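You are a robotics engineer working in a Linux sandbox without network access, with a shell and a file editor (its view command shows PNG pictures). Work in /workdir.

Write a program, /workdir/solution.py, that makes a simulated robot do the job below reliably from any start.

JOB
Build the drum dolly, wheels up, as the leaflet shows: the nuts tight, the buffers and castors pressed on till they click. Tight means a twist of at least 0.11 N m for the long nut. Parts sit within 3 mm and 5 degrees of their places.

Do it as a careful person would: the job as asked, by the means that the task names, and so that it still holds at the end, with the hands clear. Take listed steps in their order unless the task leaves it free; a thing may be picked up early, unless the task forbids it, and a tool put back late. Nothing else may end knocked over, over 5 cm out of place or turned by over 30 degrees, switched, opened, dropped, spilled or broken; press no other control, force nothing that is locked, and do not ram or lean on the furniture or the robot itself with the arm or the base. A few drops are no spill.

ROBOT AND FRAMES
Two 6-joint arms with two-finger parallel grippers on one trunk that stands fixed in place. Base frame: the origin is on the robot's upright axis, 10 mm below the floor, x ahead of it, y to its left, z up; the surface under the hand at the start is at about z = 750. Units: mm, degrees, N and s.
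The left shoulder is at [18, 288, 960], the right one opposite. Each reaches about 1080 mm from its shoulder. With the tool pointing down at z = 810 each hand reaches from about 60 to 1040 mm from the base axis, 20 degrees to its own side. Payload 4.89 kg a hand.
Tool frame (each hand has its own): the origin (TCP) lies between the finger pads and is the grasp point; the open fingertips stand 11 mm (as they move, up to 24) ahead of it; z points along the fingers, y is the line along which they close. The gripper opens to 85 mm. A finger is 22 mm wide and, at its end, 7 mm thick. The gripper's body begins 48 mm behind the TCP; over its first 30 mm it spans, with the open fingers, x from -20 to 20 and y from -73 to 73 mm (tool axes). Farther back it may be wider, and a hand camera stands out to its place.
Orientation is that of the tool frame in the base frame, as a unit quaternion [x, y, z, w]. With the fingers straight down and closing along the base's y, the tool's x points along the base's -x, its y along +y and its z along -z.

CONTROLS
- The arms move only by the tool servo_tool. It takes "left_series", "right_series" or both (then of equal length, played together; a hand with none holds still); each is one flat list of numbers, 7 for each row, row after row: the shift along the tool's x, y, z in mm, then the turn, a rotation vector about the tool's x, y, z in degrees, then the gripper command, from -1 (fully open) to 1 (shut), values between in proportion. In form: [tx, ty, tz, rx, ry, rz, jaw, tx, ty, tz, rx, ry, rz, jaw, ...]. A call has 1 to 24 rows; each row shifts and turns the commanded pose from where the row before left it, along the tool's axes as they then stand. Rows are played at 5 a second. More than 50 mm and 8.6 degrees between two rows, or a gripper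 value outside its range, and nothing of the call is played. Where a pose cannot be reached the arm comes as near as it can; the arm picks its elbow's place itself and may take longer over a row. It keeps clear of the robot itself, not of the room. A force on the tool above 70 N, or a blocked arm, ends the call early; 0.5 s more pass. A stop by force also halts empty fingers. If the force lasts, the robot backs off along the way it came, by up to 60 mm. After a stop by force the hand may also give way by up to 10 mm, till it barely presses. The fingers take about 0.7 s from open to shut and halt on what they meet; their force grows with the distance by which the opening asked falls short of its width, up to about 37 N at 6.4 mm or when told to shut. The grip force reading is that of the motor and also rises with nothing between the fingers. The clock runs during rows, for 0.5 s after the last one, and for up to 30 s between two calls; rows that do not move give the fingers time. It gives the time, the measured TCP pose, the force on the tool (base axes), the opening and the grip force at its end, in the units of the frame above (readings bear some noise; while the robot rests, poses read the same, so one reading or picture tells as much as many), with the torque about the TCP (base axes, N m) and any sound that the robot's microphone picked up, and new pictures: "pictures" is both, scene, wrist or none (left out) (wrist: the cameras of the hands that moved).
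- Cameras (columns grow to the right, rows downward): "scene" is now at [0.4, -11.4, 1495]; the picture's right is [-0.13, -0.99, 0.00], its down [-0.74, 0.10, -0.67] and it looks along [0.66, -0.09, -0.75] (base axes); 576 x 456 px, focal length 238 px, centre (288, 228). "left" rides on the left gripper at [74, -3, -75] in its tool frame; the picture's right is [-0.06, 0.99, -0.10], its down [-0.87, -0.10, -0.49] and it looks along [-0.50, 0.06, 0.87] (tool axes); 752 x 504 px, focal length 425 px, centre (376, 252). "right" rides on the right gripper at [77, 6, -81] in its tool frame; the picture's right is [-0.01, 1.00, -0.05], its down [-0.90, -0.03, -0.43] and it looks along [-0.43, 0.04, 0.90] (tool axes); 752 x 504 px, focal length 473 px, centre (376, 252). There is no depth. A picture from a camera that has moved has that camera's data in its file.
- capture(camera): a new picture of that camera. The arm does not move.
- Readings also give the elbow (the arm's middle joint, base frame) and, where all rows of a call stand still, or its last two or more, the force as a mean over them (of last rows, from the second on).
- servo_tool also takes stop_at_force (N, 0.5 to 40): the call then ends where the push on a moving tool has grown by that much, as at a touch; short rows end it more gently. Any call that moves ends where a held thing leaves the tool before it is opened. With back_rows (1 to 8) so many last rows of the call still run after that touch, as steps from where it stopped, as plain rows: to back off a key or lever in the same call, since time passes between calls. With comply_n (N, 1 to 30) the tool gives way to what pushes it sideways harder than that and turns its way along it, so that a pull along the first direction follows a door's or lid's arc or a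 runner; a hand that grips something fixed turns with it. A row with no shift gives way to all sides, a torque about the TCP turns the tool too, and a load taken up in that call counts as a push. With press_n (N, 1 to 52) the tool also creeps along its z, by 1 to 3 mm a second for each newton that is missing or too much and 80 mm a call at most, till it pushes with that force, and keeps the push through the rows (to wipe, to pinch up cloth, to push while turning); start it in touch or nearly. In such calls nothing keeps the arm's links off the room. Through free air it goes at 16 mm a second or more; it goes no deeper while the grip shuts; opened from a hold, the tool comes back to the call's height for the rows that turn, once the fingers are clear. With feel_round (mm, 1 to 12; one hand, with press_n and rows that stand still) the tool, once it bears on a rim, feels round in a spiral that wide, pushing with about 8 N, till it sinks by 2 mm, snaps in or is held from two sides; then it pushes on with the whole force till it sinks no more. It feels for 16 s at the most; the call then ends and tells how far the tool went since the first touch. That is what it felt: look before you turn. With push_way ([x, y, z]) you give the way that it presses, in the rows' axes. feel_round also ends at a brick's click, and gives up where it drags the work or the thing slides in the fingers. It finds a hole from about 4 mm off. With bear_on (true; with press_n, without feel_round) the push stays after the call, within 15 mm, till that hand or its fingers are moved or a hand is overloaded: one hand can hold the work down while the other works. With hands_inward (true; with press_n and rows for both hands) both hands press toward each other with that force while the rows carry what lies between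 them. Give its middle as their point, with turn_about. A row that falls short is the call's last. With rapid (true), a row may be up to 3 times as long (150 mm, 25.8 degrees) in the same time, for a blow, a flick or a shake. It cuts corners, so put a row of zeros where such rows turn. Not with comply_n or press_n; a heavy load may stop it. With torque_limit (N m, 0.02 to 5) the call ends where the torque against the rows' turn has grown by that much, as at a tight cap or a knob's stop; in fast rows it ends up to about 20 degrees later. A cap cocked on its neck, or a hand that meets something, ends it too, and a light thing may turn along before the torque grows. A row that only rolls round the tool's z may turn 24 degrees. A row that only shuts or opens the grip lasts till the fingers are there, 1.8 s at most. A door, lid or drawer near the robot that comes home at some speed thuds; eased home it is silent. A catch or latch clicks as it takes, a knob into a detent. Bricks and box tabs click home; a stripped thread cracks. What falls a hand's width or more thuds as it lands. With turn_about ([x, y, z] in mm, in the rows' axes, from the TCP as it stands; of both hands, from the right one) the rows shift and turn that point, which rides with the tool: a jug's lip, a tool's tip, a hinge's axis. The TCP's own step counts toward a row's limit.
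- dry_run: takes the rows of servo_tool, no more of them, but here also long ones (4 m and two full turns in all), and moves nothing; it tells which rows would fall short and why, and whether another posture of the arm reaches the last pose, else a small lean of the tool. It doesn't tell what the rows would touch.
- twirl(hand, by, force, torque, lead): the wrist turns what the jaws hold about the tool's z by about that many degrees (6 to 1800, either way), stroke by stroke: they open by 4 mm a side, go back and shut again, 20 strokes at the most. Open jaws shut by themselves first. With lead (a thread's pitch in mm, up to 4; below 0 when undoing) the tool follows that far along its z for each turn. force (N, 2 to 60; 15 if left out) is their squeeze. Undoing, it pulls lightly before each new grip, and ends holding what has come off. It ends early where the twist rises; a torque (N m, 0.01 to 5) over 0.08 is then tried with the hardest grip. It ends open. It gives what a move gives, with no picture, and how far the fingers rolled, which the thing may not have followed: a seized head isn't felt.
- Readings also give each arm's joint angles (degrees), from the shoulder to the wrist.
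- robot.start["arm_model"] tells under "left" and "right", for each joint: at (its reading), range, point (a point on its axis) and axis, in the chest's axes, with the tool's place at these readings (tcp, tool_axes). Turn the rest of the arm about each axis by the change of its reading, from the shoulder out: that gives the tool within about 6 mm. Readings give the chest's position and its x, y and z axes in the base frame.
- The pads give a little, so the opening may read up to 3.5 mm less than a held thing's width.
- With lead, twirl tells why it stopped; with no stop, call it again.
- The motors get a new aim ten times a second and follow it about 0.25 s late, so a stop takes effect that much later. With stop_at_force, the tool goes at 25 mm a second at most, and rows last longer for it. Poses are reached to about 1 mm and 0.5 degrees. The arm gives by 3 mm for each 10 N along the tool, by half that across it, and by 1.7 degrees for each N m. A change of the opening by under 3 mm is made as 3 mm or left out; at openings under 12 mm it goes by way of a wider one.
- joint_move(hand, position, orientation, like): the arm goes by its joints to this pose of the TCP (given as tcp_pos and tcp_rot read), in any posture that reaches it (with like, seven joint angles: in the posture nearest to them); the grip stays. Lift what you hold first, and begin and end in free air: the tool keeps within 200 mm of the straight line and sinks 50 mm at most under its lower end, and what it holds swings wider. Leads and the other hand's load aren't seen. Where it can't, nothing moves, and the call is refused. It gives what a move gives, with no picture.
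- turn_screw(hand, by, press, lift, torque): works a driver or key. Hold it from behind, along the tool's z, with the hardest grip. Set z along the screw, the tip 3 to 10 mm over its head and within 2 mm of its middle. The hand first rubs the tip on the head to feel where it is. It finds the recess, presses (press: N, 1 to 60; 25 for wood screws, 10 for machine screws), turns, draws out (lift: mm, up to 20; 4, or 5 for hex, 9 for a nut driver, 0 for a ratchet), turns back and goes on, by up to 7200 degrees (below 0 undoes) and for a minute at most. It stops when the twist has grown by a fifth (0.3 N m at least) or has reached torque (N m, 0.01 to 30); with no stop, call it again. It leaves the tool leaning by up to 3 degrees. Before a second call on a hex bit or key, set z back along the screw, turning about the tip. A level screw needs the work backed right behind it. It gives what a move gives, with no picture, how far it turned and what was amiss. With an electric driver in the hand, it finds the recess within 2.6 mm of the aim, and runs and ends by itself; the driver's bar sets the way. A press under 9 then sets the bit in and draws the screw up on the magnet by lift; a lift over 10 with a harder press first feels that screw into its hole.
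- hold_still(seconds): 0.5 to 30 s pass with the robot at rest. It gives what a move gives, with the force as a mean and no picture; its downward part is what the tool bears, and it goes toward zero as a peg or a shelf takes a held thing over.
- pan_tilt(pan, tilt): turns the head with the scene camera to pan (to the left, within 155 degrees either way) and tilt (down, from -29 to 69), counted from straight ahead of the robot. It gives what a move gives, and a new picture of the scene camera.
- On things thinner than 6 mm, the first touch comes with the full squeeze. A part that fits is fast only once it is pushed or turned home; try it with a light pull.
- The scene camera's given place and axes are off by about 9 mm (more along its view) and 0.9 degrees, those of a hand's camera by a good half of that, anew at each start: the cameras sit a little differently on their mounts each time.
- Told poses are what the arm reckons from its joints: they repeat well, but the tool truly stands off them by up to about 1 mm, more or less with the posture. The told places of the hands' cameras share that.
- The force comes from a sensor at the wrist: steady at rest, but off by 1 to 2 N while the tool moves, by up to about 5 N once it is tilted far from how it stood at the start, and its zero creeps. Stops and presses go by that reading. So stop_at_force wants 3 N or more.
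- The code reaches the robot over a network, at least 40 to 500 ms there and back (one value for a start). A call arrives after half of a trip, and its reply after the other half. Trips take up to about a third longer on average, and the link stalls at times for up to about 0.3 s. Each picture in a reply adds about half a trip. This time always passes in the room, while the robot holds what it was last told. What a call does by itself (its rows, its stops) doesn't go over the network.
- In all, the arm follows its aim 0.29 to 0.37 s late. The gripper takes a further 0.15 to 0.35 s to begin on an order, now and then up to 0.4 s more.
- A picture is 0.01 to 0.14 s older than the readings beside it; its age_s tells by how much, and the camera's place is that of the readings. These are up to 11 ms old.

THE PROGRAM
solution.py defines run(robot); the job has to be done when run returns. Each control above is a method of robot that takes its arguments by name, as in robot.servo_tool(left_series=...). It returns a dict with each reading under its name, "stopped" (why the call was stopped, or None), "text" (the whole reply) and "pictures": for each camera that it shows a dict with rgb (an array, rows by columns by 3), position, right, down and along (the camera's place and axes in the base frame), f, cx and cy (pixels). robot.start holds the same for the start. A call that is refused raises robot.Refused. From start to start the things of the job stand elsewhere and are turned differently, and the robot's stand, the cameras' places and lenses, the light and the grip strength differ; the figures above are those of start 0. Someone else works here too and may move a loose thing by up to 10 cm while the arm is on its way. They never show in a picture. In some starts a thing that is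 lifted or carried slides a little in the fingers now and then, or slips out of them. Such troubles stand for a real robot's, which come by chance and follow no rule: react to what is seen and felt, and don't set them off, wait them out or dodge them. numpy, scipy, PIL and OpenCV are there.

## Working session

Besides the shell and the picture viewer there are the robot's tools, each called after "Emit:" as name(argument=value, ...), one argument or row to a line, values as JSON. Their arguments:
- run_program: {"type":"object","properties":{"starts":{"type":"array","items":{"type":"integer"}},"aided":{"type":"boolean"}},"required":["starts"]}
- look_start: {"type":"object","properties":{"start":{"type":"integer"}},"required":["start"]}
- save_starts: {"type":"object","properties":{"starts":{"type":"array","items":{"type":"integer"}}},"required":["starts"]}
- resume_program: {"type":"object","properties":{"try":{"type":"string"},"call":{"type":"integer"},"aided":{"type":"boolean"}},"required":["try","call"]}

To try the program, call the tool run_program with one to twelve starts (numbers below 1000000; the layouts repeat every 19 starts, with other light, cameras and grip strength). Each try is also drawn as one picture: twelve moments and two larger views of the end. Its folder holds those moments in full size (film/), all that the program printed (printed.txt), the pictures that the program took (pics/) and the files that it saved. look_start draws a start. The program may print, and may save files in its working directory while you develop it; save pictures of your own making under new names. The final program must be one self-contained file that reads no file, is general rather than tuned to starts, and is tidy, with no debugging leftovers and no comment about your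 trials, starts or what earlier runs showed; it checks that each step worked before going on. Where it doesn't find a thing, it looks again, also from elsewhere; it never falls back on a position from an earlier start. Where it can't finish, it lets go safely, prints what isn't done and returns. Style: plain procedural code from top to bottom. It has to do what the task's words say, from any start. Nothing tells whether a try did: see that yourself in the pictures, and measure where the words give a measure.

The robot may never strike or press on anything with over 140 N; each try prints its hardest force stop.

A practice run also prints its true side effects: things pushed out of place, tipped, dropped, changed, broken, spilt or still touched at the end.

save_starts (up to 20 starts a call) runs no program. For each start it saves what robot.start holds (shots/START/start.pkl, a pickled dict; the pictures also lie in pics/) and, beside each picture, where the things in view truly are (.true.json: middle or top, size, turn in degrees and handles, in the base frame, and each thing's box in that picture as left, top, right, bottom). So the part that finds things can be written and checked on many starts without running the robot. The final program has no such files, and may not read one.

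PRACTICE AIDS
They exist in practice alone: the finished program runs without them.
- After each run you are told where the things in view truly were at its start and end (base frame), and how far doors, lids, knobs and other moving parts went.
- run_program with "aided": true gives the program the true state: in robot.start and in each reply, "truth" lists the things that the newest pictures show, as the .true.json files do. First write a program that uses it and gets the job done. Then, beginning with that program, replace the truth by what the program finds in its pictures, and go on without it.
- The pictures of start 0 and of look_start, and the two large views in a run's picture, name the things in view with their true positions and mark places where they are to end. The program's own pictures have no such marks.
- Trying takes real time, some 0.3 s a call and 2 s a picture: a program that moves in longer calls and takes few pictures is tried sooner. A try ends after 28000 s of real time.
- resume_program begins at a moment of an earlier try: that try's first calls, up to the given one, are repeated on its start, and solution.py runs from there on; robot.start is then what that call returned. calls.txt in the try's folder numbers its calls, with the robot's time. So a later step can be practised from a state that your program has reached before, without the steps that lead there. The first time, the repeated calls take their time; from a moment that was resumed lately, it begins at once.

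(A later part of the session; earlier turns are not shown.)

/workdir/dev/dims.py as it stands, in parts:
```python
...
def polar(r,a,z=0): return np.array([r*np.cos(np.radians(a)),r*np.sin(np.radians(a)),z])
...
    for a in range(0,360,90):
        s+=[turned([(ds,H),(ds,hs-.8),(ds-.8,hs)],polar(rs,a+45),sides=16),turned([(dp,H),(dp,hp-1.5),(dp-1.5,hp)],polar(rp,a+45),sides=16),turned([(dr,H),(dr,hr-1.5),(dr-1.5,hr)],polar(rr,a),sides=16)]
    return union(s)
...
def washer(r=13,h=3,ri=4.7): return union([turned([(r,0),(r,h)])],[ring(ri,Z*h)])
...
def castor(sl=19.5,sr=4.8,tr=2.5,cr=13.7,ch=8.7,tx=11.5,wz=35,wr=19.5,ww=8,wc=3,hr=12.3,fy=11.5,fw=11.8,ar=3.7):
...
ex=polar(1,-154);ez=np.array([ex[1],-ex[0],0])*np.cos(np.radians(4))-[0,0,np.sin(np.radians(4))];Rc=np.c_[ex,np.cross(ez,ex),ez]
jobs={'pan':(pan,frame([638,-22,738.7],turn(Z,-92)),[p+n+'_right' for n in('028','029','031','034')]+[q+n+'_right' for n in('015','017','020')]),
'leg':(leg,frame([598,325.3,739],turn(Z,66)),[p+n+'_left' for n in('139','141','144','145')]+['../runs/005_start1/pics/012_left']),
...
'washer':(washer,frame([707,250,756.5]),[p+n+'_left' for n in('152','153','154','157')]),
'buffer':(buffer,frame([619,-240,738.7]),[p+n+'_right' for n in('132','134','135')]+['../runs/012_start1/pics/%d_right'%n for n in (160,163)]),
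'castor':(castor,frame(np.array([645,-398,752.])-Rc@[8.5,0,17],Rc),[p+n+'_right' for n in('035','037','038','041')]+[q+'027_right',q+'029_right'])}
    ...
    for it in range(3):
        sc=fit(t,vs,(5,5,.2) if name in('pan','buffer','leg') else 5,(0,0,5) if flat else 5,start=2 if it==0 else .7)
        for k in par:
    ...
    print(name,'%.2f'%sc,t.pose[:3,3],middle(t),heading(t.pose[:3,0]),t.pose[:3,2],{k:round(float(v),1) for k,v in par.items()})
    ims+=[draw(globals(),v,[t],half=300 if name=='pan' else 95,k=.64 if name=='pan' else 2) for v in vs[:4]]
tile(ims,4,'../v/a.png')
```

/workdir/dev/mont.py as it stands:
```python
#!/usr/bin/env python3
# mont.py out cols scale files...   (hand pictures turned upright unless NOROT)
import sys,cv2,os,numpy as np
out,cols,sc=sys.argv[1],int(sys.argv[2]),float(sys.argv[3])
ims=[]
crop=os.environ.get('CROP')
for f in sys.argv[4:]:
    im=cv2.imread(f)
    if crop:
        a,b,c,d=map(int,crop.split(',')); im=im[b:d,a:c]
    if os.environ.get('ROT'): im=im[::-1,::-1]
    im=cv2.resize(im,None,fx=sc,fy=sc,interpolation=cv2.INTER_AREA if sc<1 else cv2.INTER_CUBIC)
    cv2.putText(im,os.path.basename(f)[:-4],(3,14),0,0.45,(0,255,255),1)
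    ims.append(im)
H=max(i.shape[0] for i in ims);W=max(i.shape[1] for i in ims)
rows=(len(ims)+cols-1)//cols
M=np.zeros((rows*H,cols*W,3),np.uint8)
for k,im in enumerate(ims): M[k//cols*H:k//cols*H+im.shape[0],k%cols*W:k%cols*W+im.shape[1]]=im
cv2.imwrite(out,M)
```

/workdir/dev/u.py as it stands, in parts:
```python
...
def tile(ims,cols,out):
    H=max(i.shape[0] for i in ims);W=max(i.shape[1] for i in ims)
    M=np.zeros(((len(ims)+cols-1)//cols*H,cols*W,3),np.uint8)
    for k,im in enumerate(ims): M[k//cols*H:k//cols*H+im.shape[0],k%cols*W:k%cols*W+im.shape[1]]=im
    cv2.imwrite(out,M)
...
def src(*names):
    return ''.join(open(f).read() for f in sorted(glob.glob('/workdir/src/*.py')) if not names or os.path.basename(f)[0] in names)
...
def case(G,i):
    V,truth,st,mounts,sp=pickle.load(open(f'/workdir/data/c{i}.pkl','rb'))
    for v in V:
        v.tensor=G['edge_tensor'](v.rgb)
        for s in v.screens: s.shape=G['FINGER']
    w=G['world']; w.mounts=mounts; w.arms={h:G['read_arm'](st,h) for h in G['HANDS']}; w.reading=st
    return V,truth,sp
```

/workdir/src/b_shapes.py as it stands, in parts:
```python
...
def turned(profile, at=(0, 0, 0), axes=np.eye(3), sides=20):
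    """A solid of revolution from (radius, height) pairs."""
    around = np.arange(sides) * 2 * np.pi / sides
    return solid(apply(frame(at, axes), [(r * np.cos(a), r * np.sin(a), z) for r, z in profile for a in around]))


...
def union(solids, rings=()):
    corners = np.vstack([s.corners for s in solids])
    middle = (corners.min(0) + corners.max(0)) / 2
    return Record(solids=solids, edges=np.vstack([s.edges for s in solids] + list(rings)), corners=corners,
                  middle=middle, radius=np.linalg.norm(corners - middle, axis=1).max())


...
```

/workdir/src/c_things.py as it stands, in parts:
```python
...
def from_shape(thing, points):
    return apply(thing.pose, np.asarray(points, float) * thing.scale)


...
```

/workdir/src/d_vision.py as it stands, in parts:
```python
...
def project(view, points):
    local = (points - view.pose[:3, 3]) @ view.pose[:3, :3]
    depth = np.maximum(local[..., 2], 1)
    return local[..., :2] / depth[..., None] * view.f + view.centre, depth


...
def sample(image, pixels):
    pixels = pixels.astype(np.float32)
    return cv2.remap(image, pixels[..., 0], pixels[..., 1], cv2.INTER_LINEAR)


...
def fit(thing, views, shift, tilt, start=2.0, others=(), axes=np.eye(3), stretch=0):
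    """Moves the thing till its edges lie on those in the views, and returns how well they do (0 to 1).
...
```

View /workdir/v/a.png

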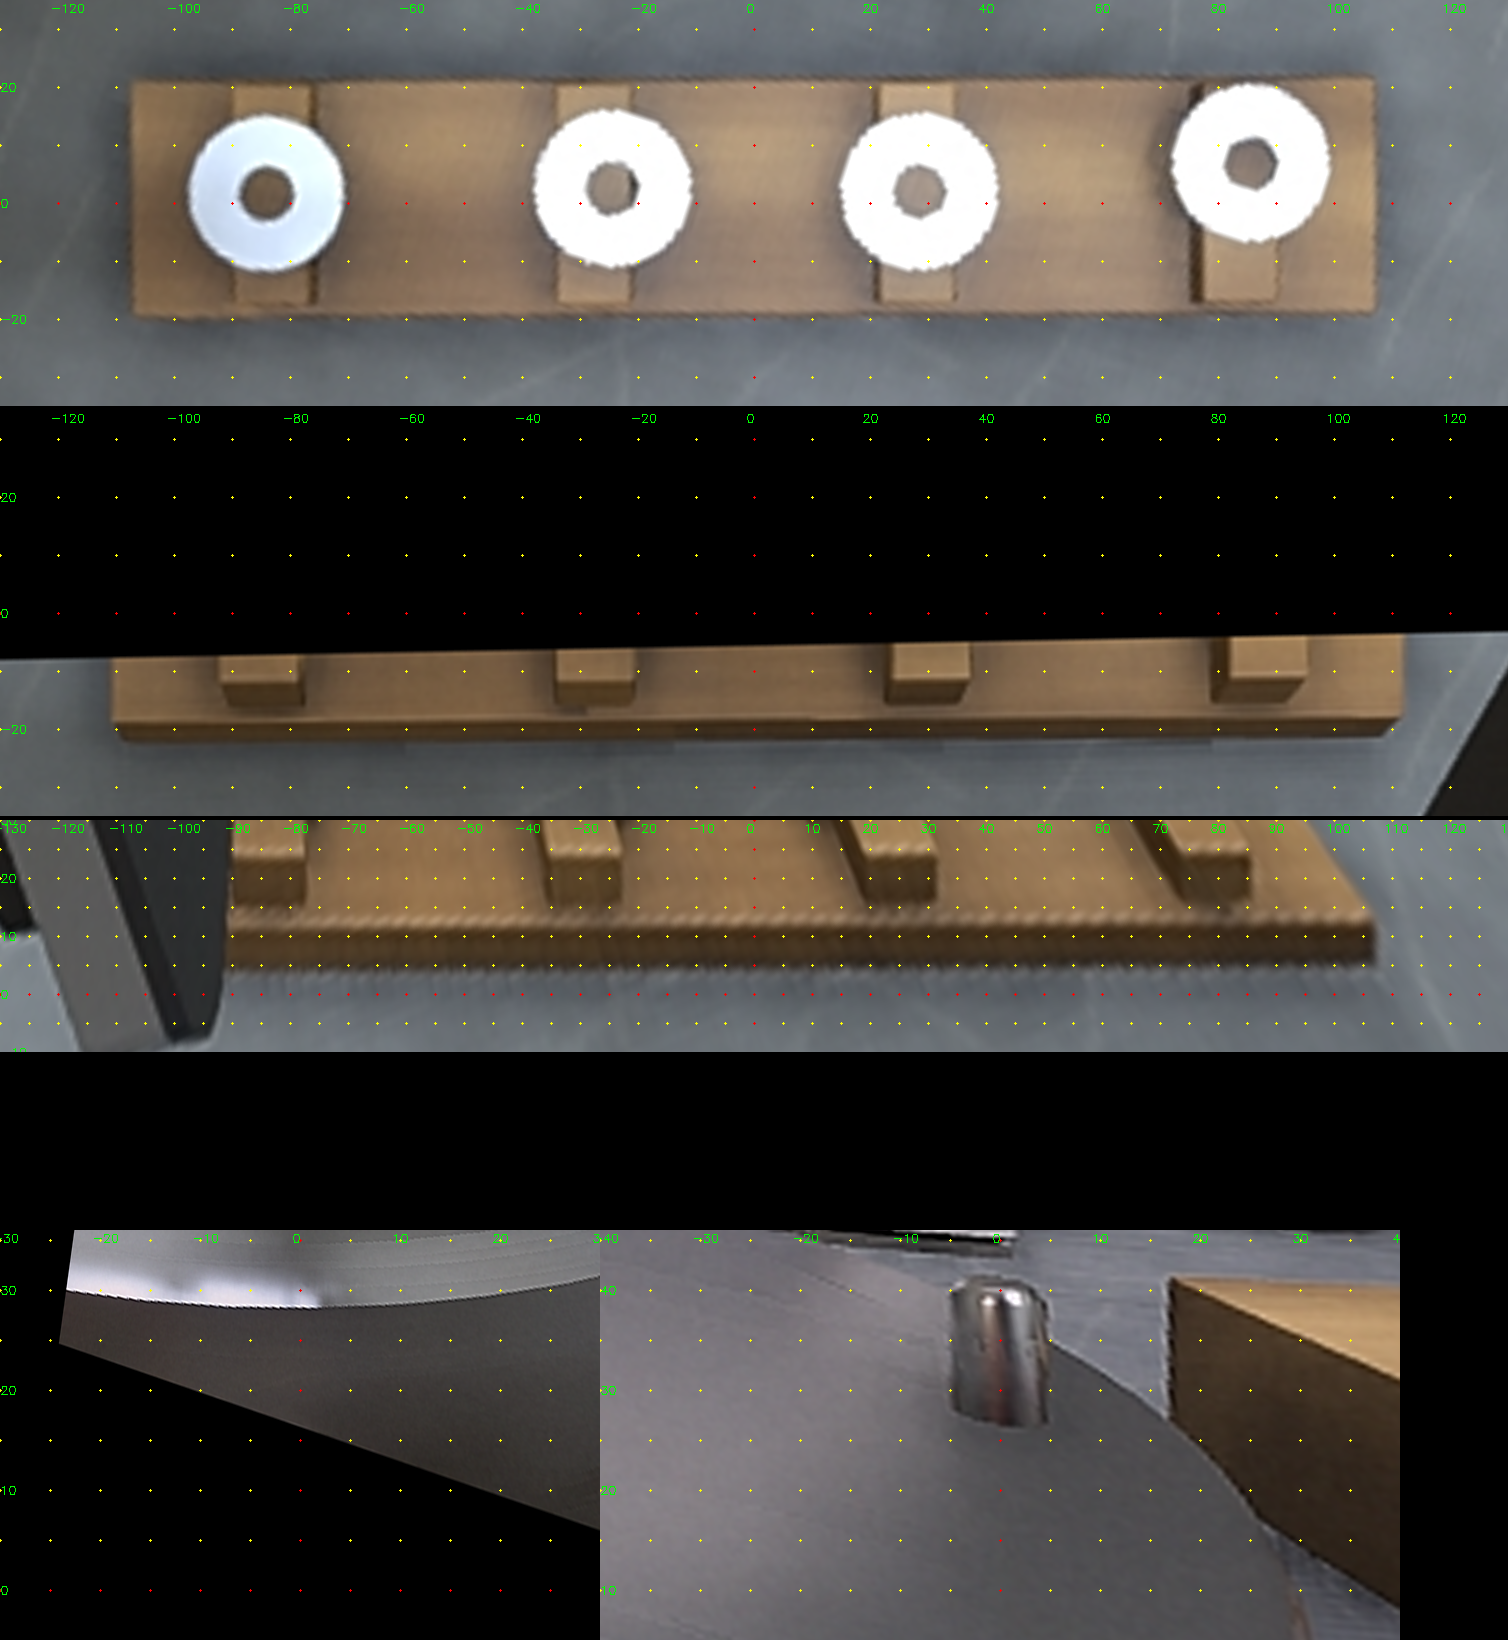

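```bash
cd /workdir/dev && python3 - <<'E'
s=open('dims.py').read()
s=s.replace("def pan(R=141,H=26.5,ch=2,rs=72,ds=4.1,hs=59.5,rp=40,dp=3.5,hp=40,rr=122,dr=4,hr=40):\n    s=[turned([(R,0),(R,H-ch),(R-ch,H)],sides=72)]","def pan(R=140.5,H=28,Rb=140,rs=72,ds=4,hs=60,rp=40,dp=3,hp=40,rr=122,dr=4.6,hr=41):\n    s=[turned([(Rb,0),(R,H)],sides=120)]")
s=s.replace("def buffer(r=22,h=20.5,c=1): return union([turned([(r,0),(r,h-c),(r-c,h)],sides=32)])","def buffer(r=22,r2=22,h=20.5,c=3.5,rt=20.5): return union([turned([(r,0),(r2,h-c),(rt,h)],sides=32)])")
s=s.replace("[p+n+'_right' for n in('132','134','135')]","[p+n+'_right' for n in('132','134','135')]+['../runs/012_start1/pics/%d_right'%n for n in (160,163)]")
s=s.replace("sc=fit(t,vs,5,","sc=fit(t,vs,(5,5,.2) if name in('pan','buffer','leg') else 5,").replace("[638,-22,739]","[638,-22,738.7]").replace("[619,-240,739]","[619,-240,738.7]")
s=s.replace("tile(ims,4,","tile(ims,4,").replace("half=190 if name=='pan' else 95,k=1 if name=='pan' else 2","half=300 if name=='pan' else 95,k=.64 if name=='pan' else 2")
open('dims.py','w').write(s)
E
time python3 dims.py pan buffer; cd ..; python3 dev/mont.py v/b.png 2 1 runs/006_start1/pics/{028,031,034}_right.png runs/004_start1/pics/020_right.png
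```

```text
pan 0.55 [638.38 -21.87 736.93] [638.38 -21.87 767.57] -92.2085437497745 [0. 0. 1.] {'R': 138.7, 'H': 27.8, 'Rb': 140.2, 'rs': 72.0, 'ds': 3.9, 'hs': 61.3, 'rp': 40.1, 'dp': 3.0, 'hp': 41.2, 'rr': 122.3, 'dr': 3.7, 'hr': 42.7}
buffer 0.83 [ 619.34 -240.24  737.16] [ 619.34 -240.24  746.96] -0.1932191869893922 [0. 0. 1.] {'r': 20.7, 'r2': 22.0, 'h': 19.6, 'c': 3.5, 'rt': 21.2}
real	0m24.472s
user	0m24.523s
sys	0m0.100s
```

View /workdir/v/b.png

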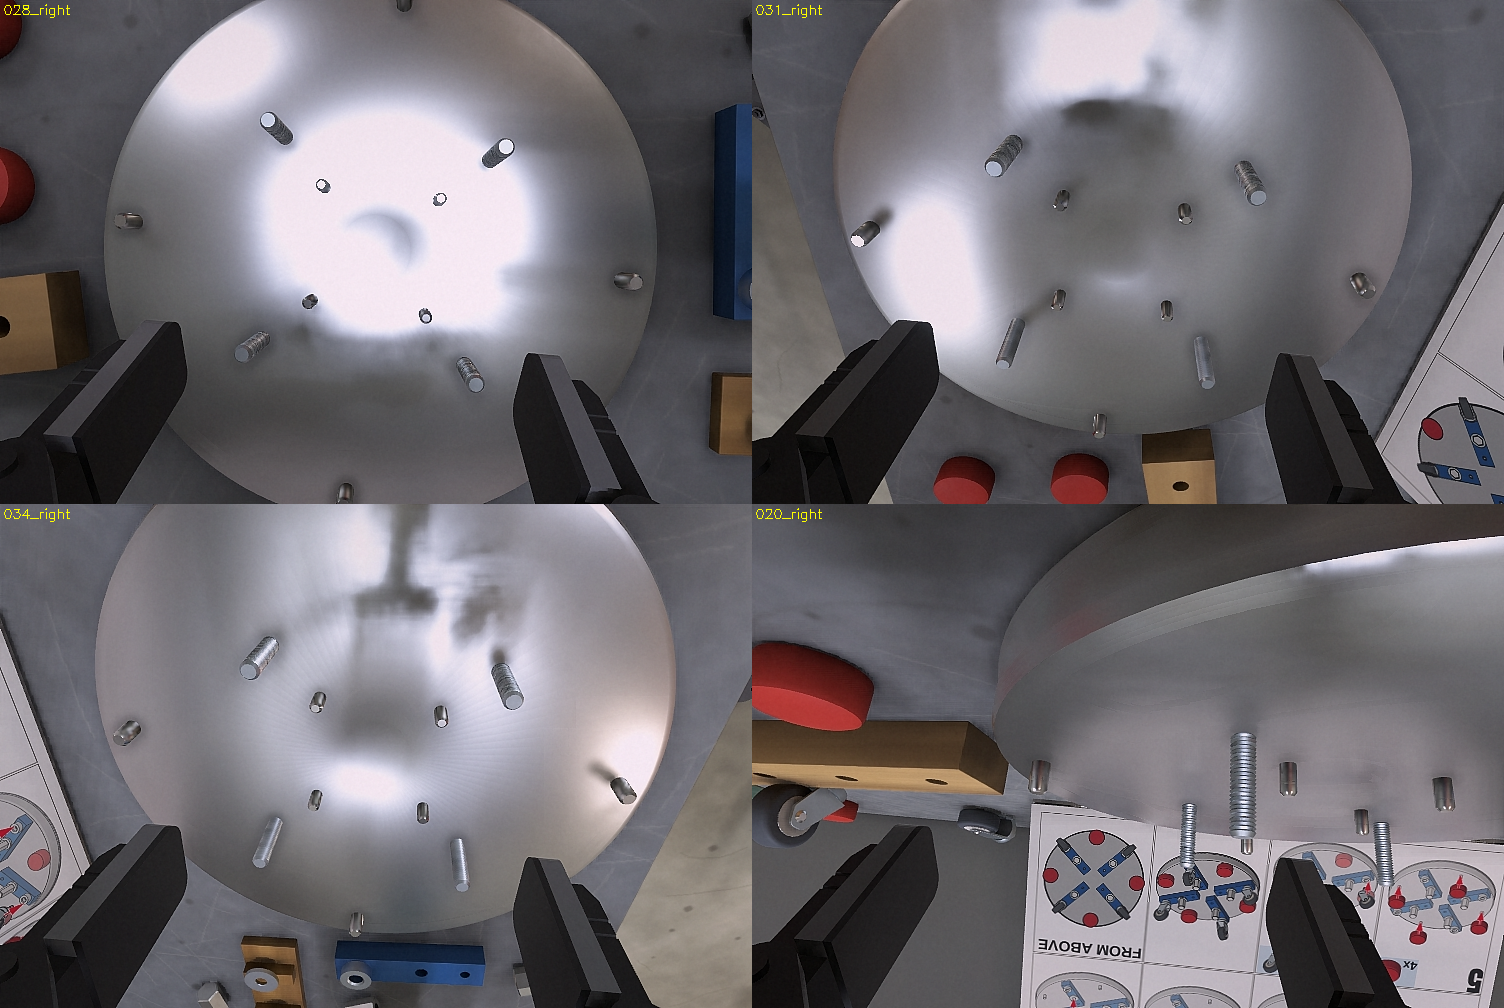

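```bash
cd /workdir/dev && cat > m2.py <<'E'
from u import *
import warnings; warnings.simplefilter('ignore')
exec(src())
ims=[]
for i in (1,2,3,14,9,18):
    V,truth,sp=case(globals(),i)
    pan=[t for t in truth if t['name']=='dolly pan'][0]; tz=pan['foot_top_z'][0]; c=np.array(pan['centre'])
    z=sp[:,2]; L=sp[(z>tz+40)&(sp[:,0]>c[0]+170)&(abs(sp[:,1]-c[1])<190)]
    s=least_squares(lambda p:L[:,0]-p[0]-p[1]*(L[:,1]-c[1])-p[2]*(L[:,2]-tz),[c[0]+190,0,.5],loss='cauchy').x
    zs,ys=np.mgrid[320:-20:-1,250:-250:-1]
    P=np.dstack([s[0]+s[1]*ys+s[2]*zs,c[1]+ys,tz+zs]); A=[]
    for v in V:
        m=np.ones(v.rgb.shape[:2],np.float32)
        for sc in v.screens:
            for b in sc.shape.solids: cv2.fillConvexPoly(m,cv2.convexHull(project(v,from_shape(sc,b.corners))[0].astype(np.int32)),0)
        px=project(v,P)[0]; im=sample(v.rgb,px).astype('f4'); im[sample(m,px)<1]=np.nan; A.append(im)
    im=np.nan_to_num(np.nanmedian(A,0)).astype('u1')[:,:,::-1].copy()
    on=sp[(abs(sp[:,0]-s[0]-s[1]*(sp[:,1]-c[1])-s[2]*(z-tz))<2)&(z>tz+20)]
    print(i,s-[c[0],0,0],np.percentile(on[:,1]-c[1],[0,1,99,100]))
    for y in range(-250,250,50):
        for h in range(0,320,50): cv2.circle(im,(250-y,320-h),2,(0,255,0),-1)
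    ims.append(im)
tile(ims,3,'../v/a.png')
E
python3 m2.py
```

```text
1 [192.49   0.01   0.48] [-152.24 -148.85  223.44  226.98]
2 [188.24  -0.04   0.48] [-169.53  -73.26  204.03  205.24]
3 [171.71   0.04   0.49] [-340.21 -252.89  141.84  146.85]
14 [179.56  -0.05   0.49] [-182.19 -160.05  251.27  253.28]
9 [178.97   0.01   0.48] [-312.15 -212.27  212.11  213.91]
18 [171.     0.05   0.48] [-216.45 -216.44  200.27  211.25]
```

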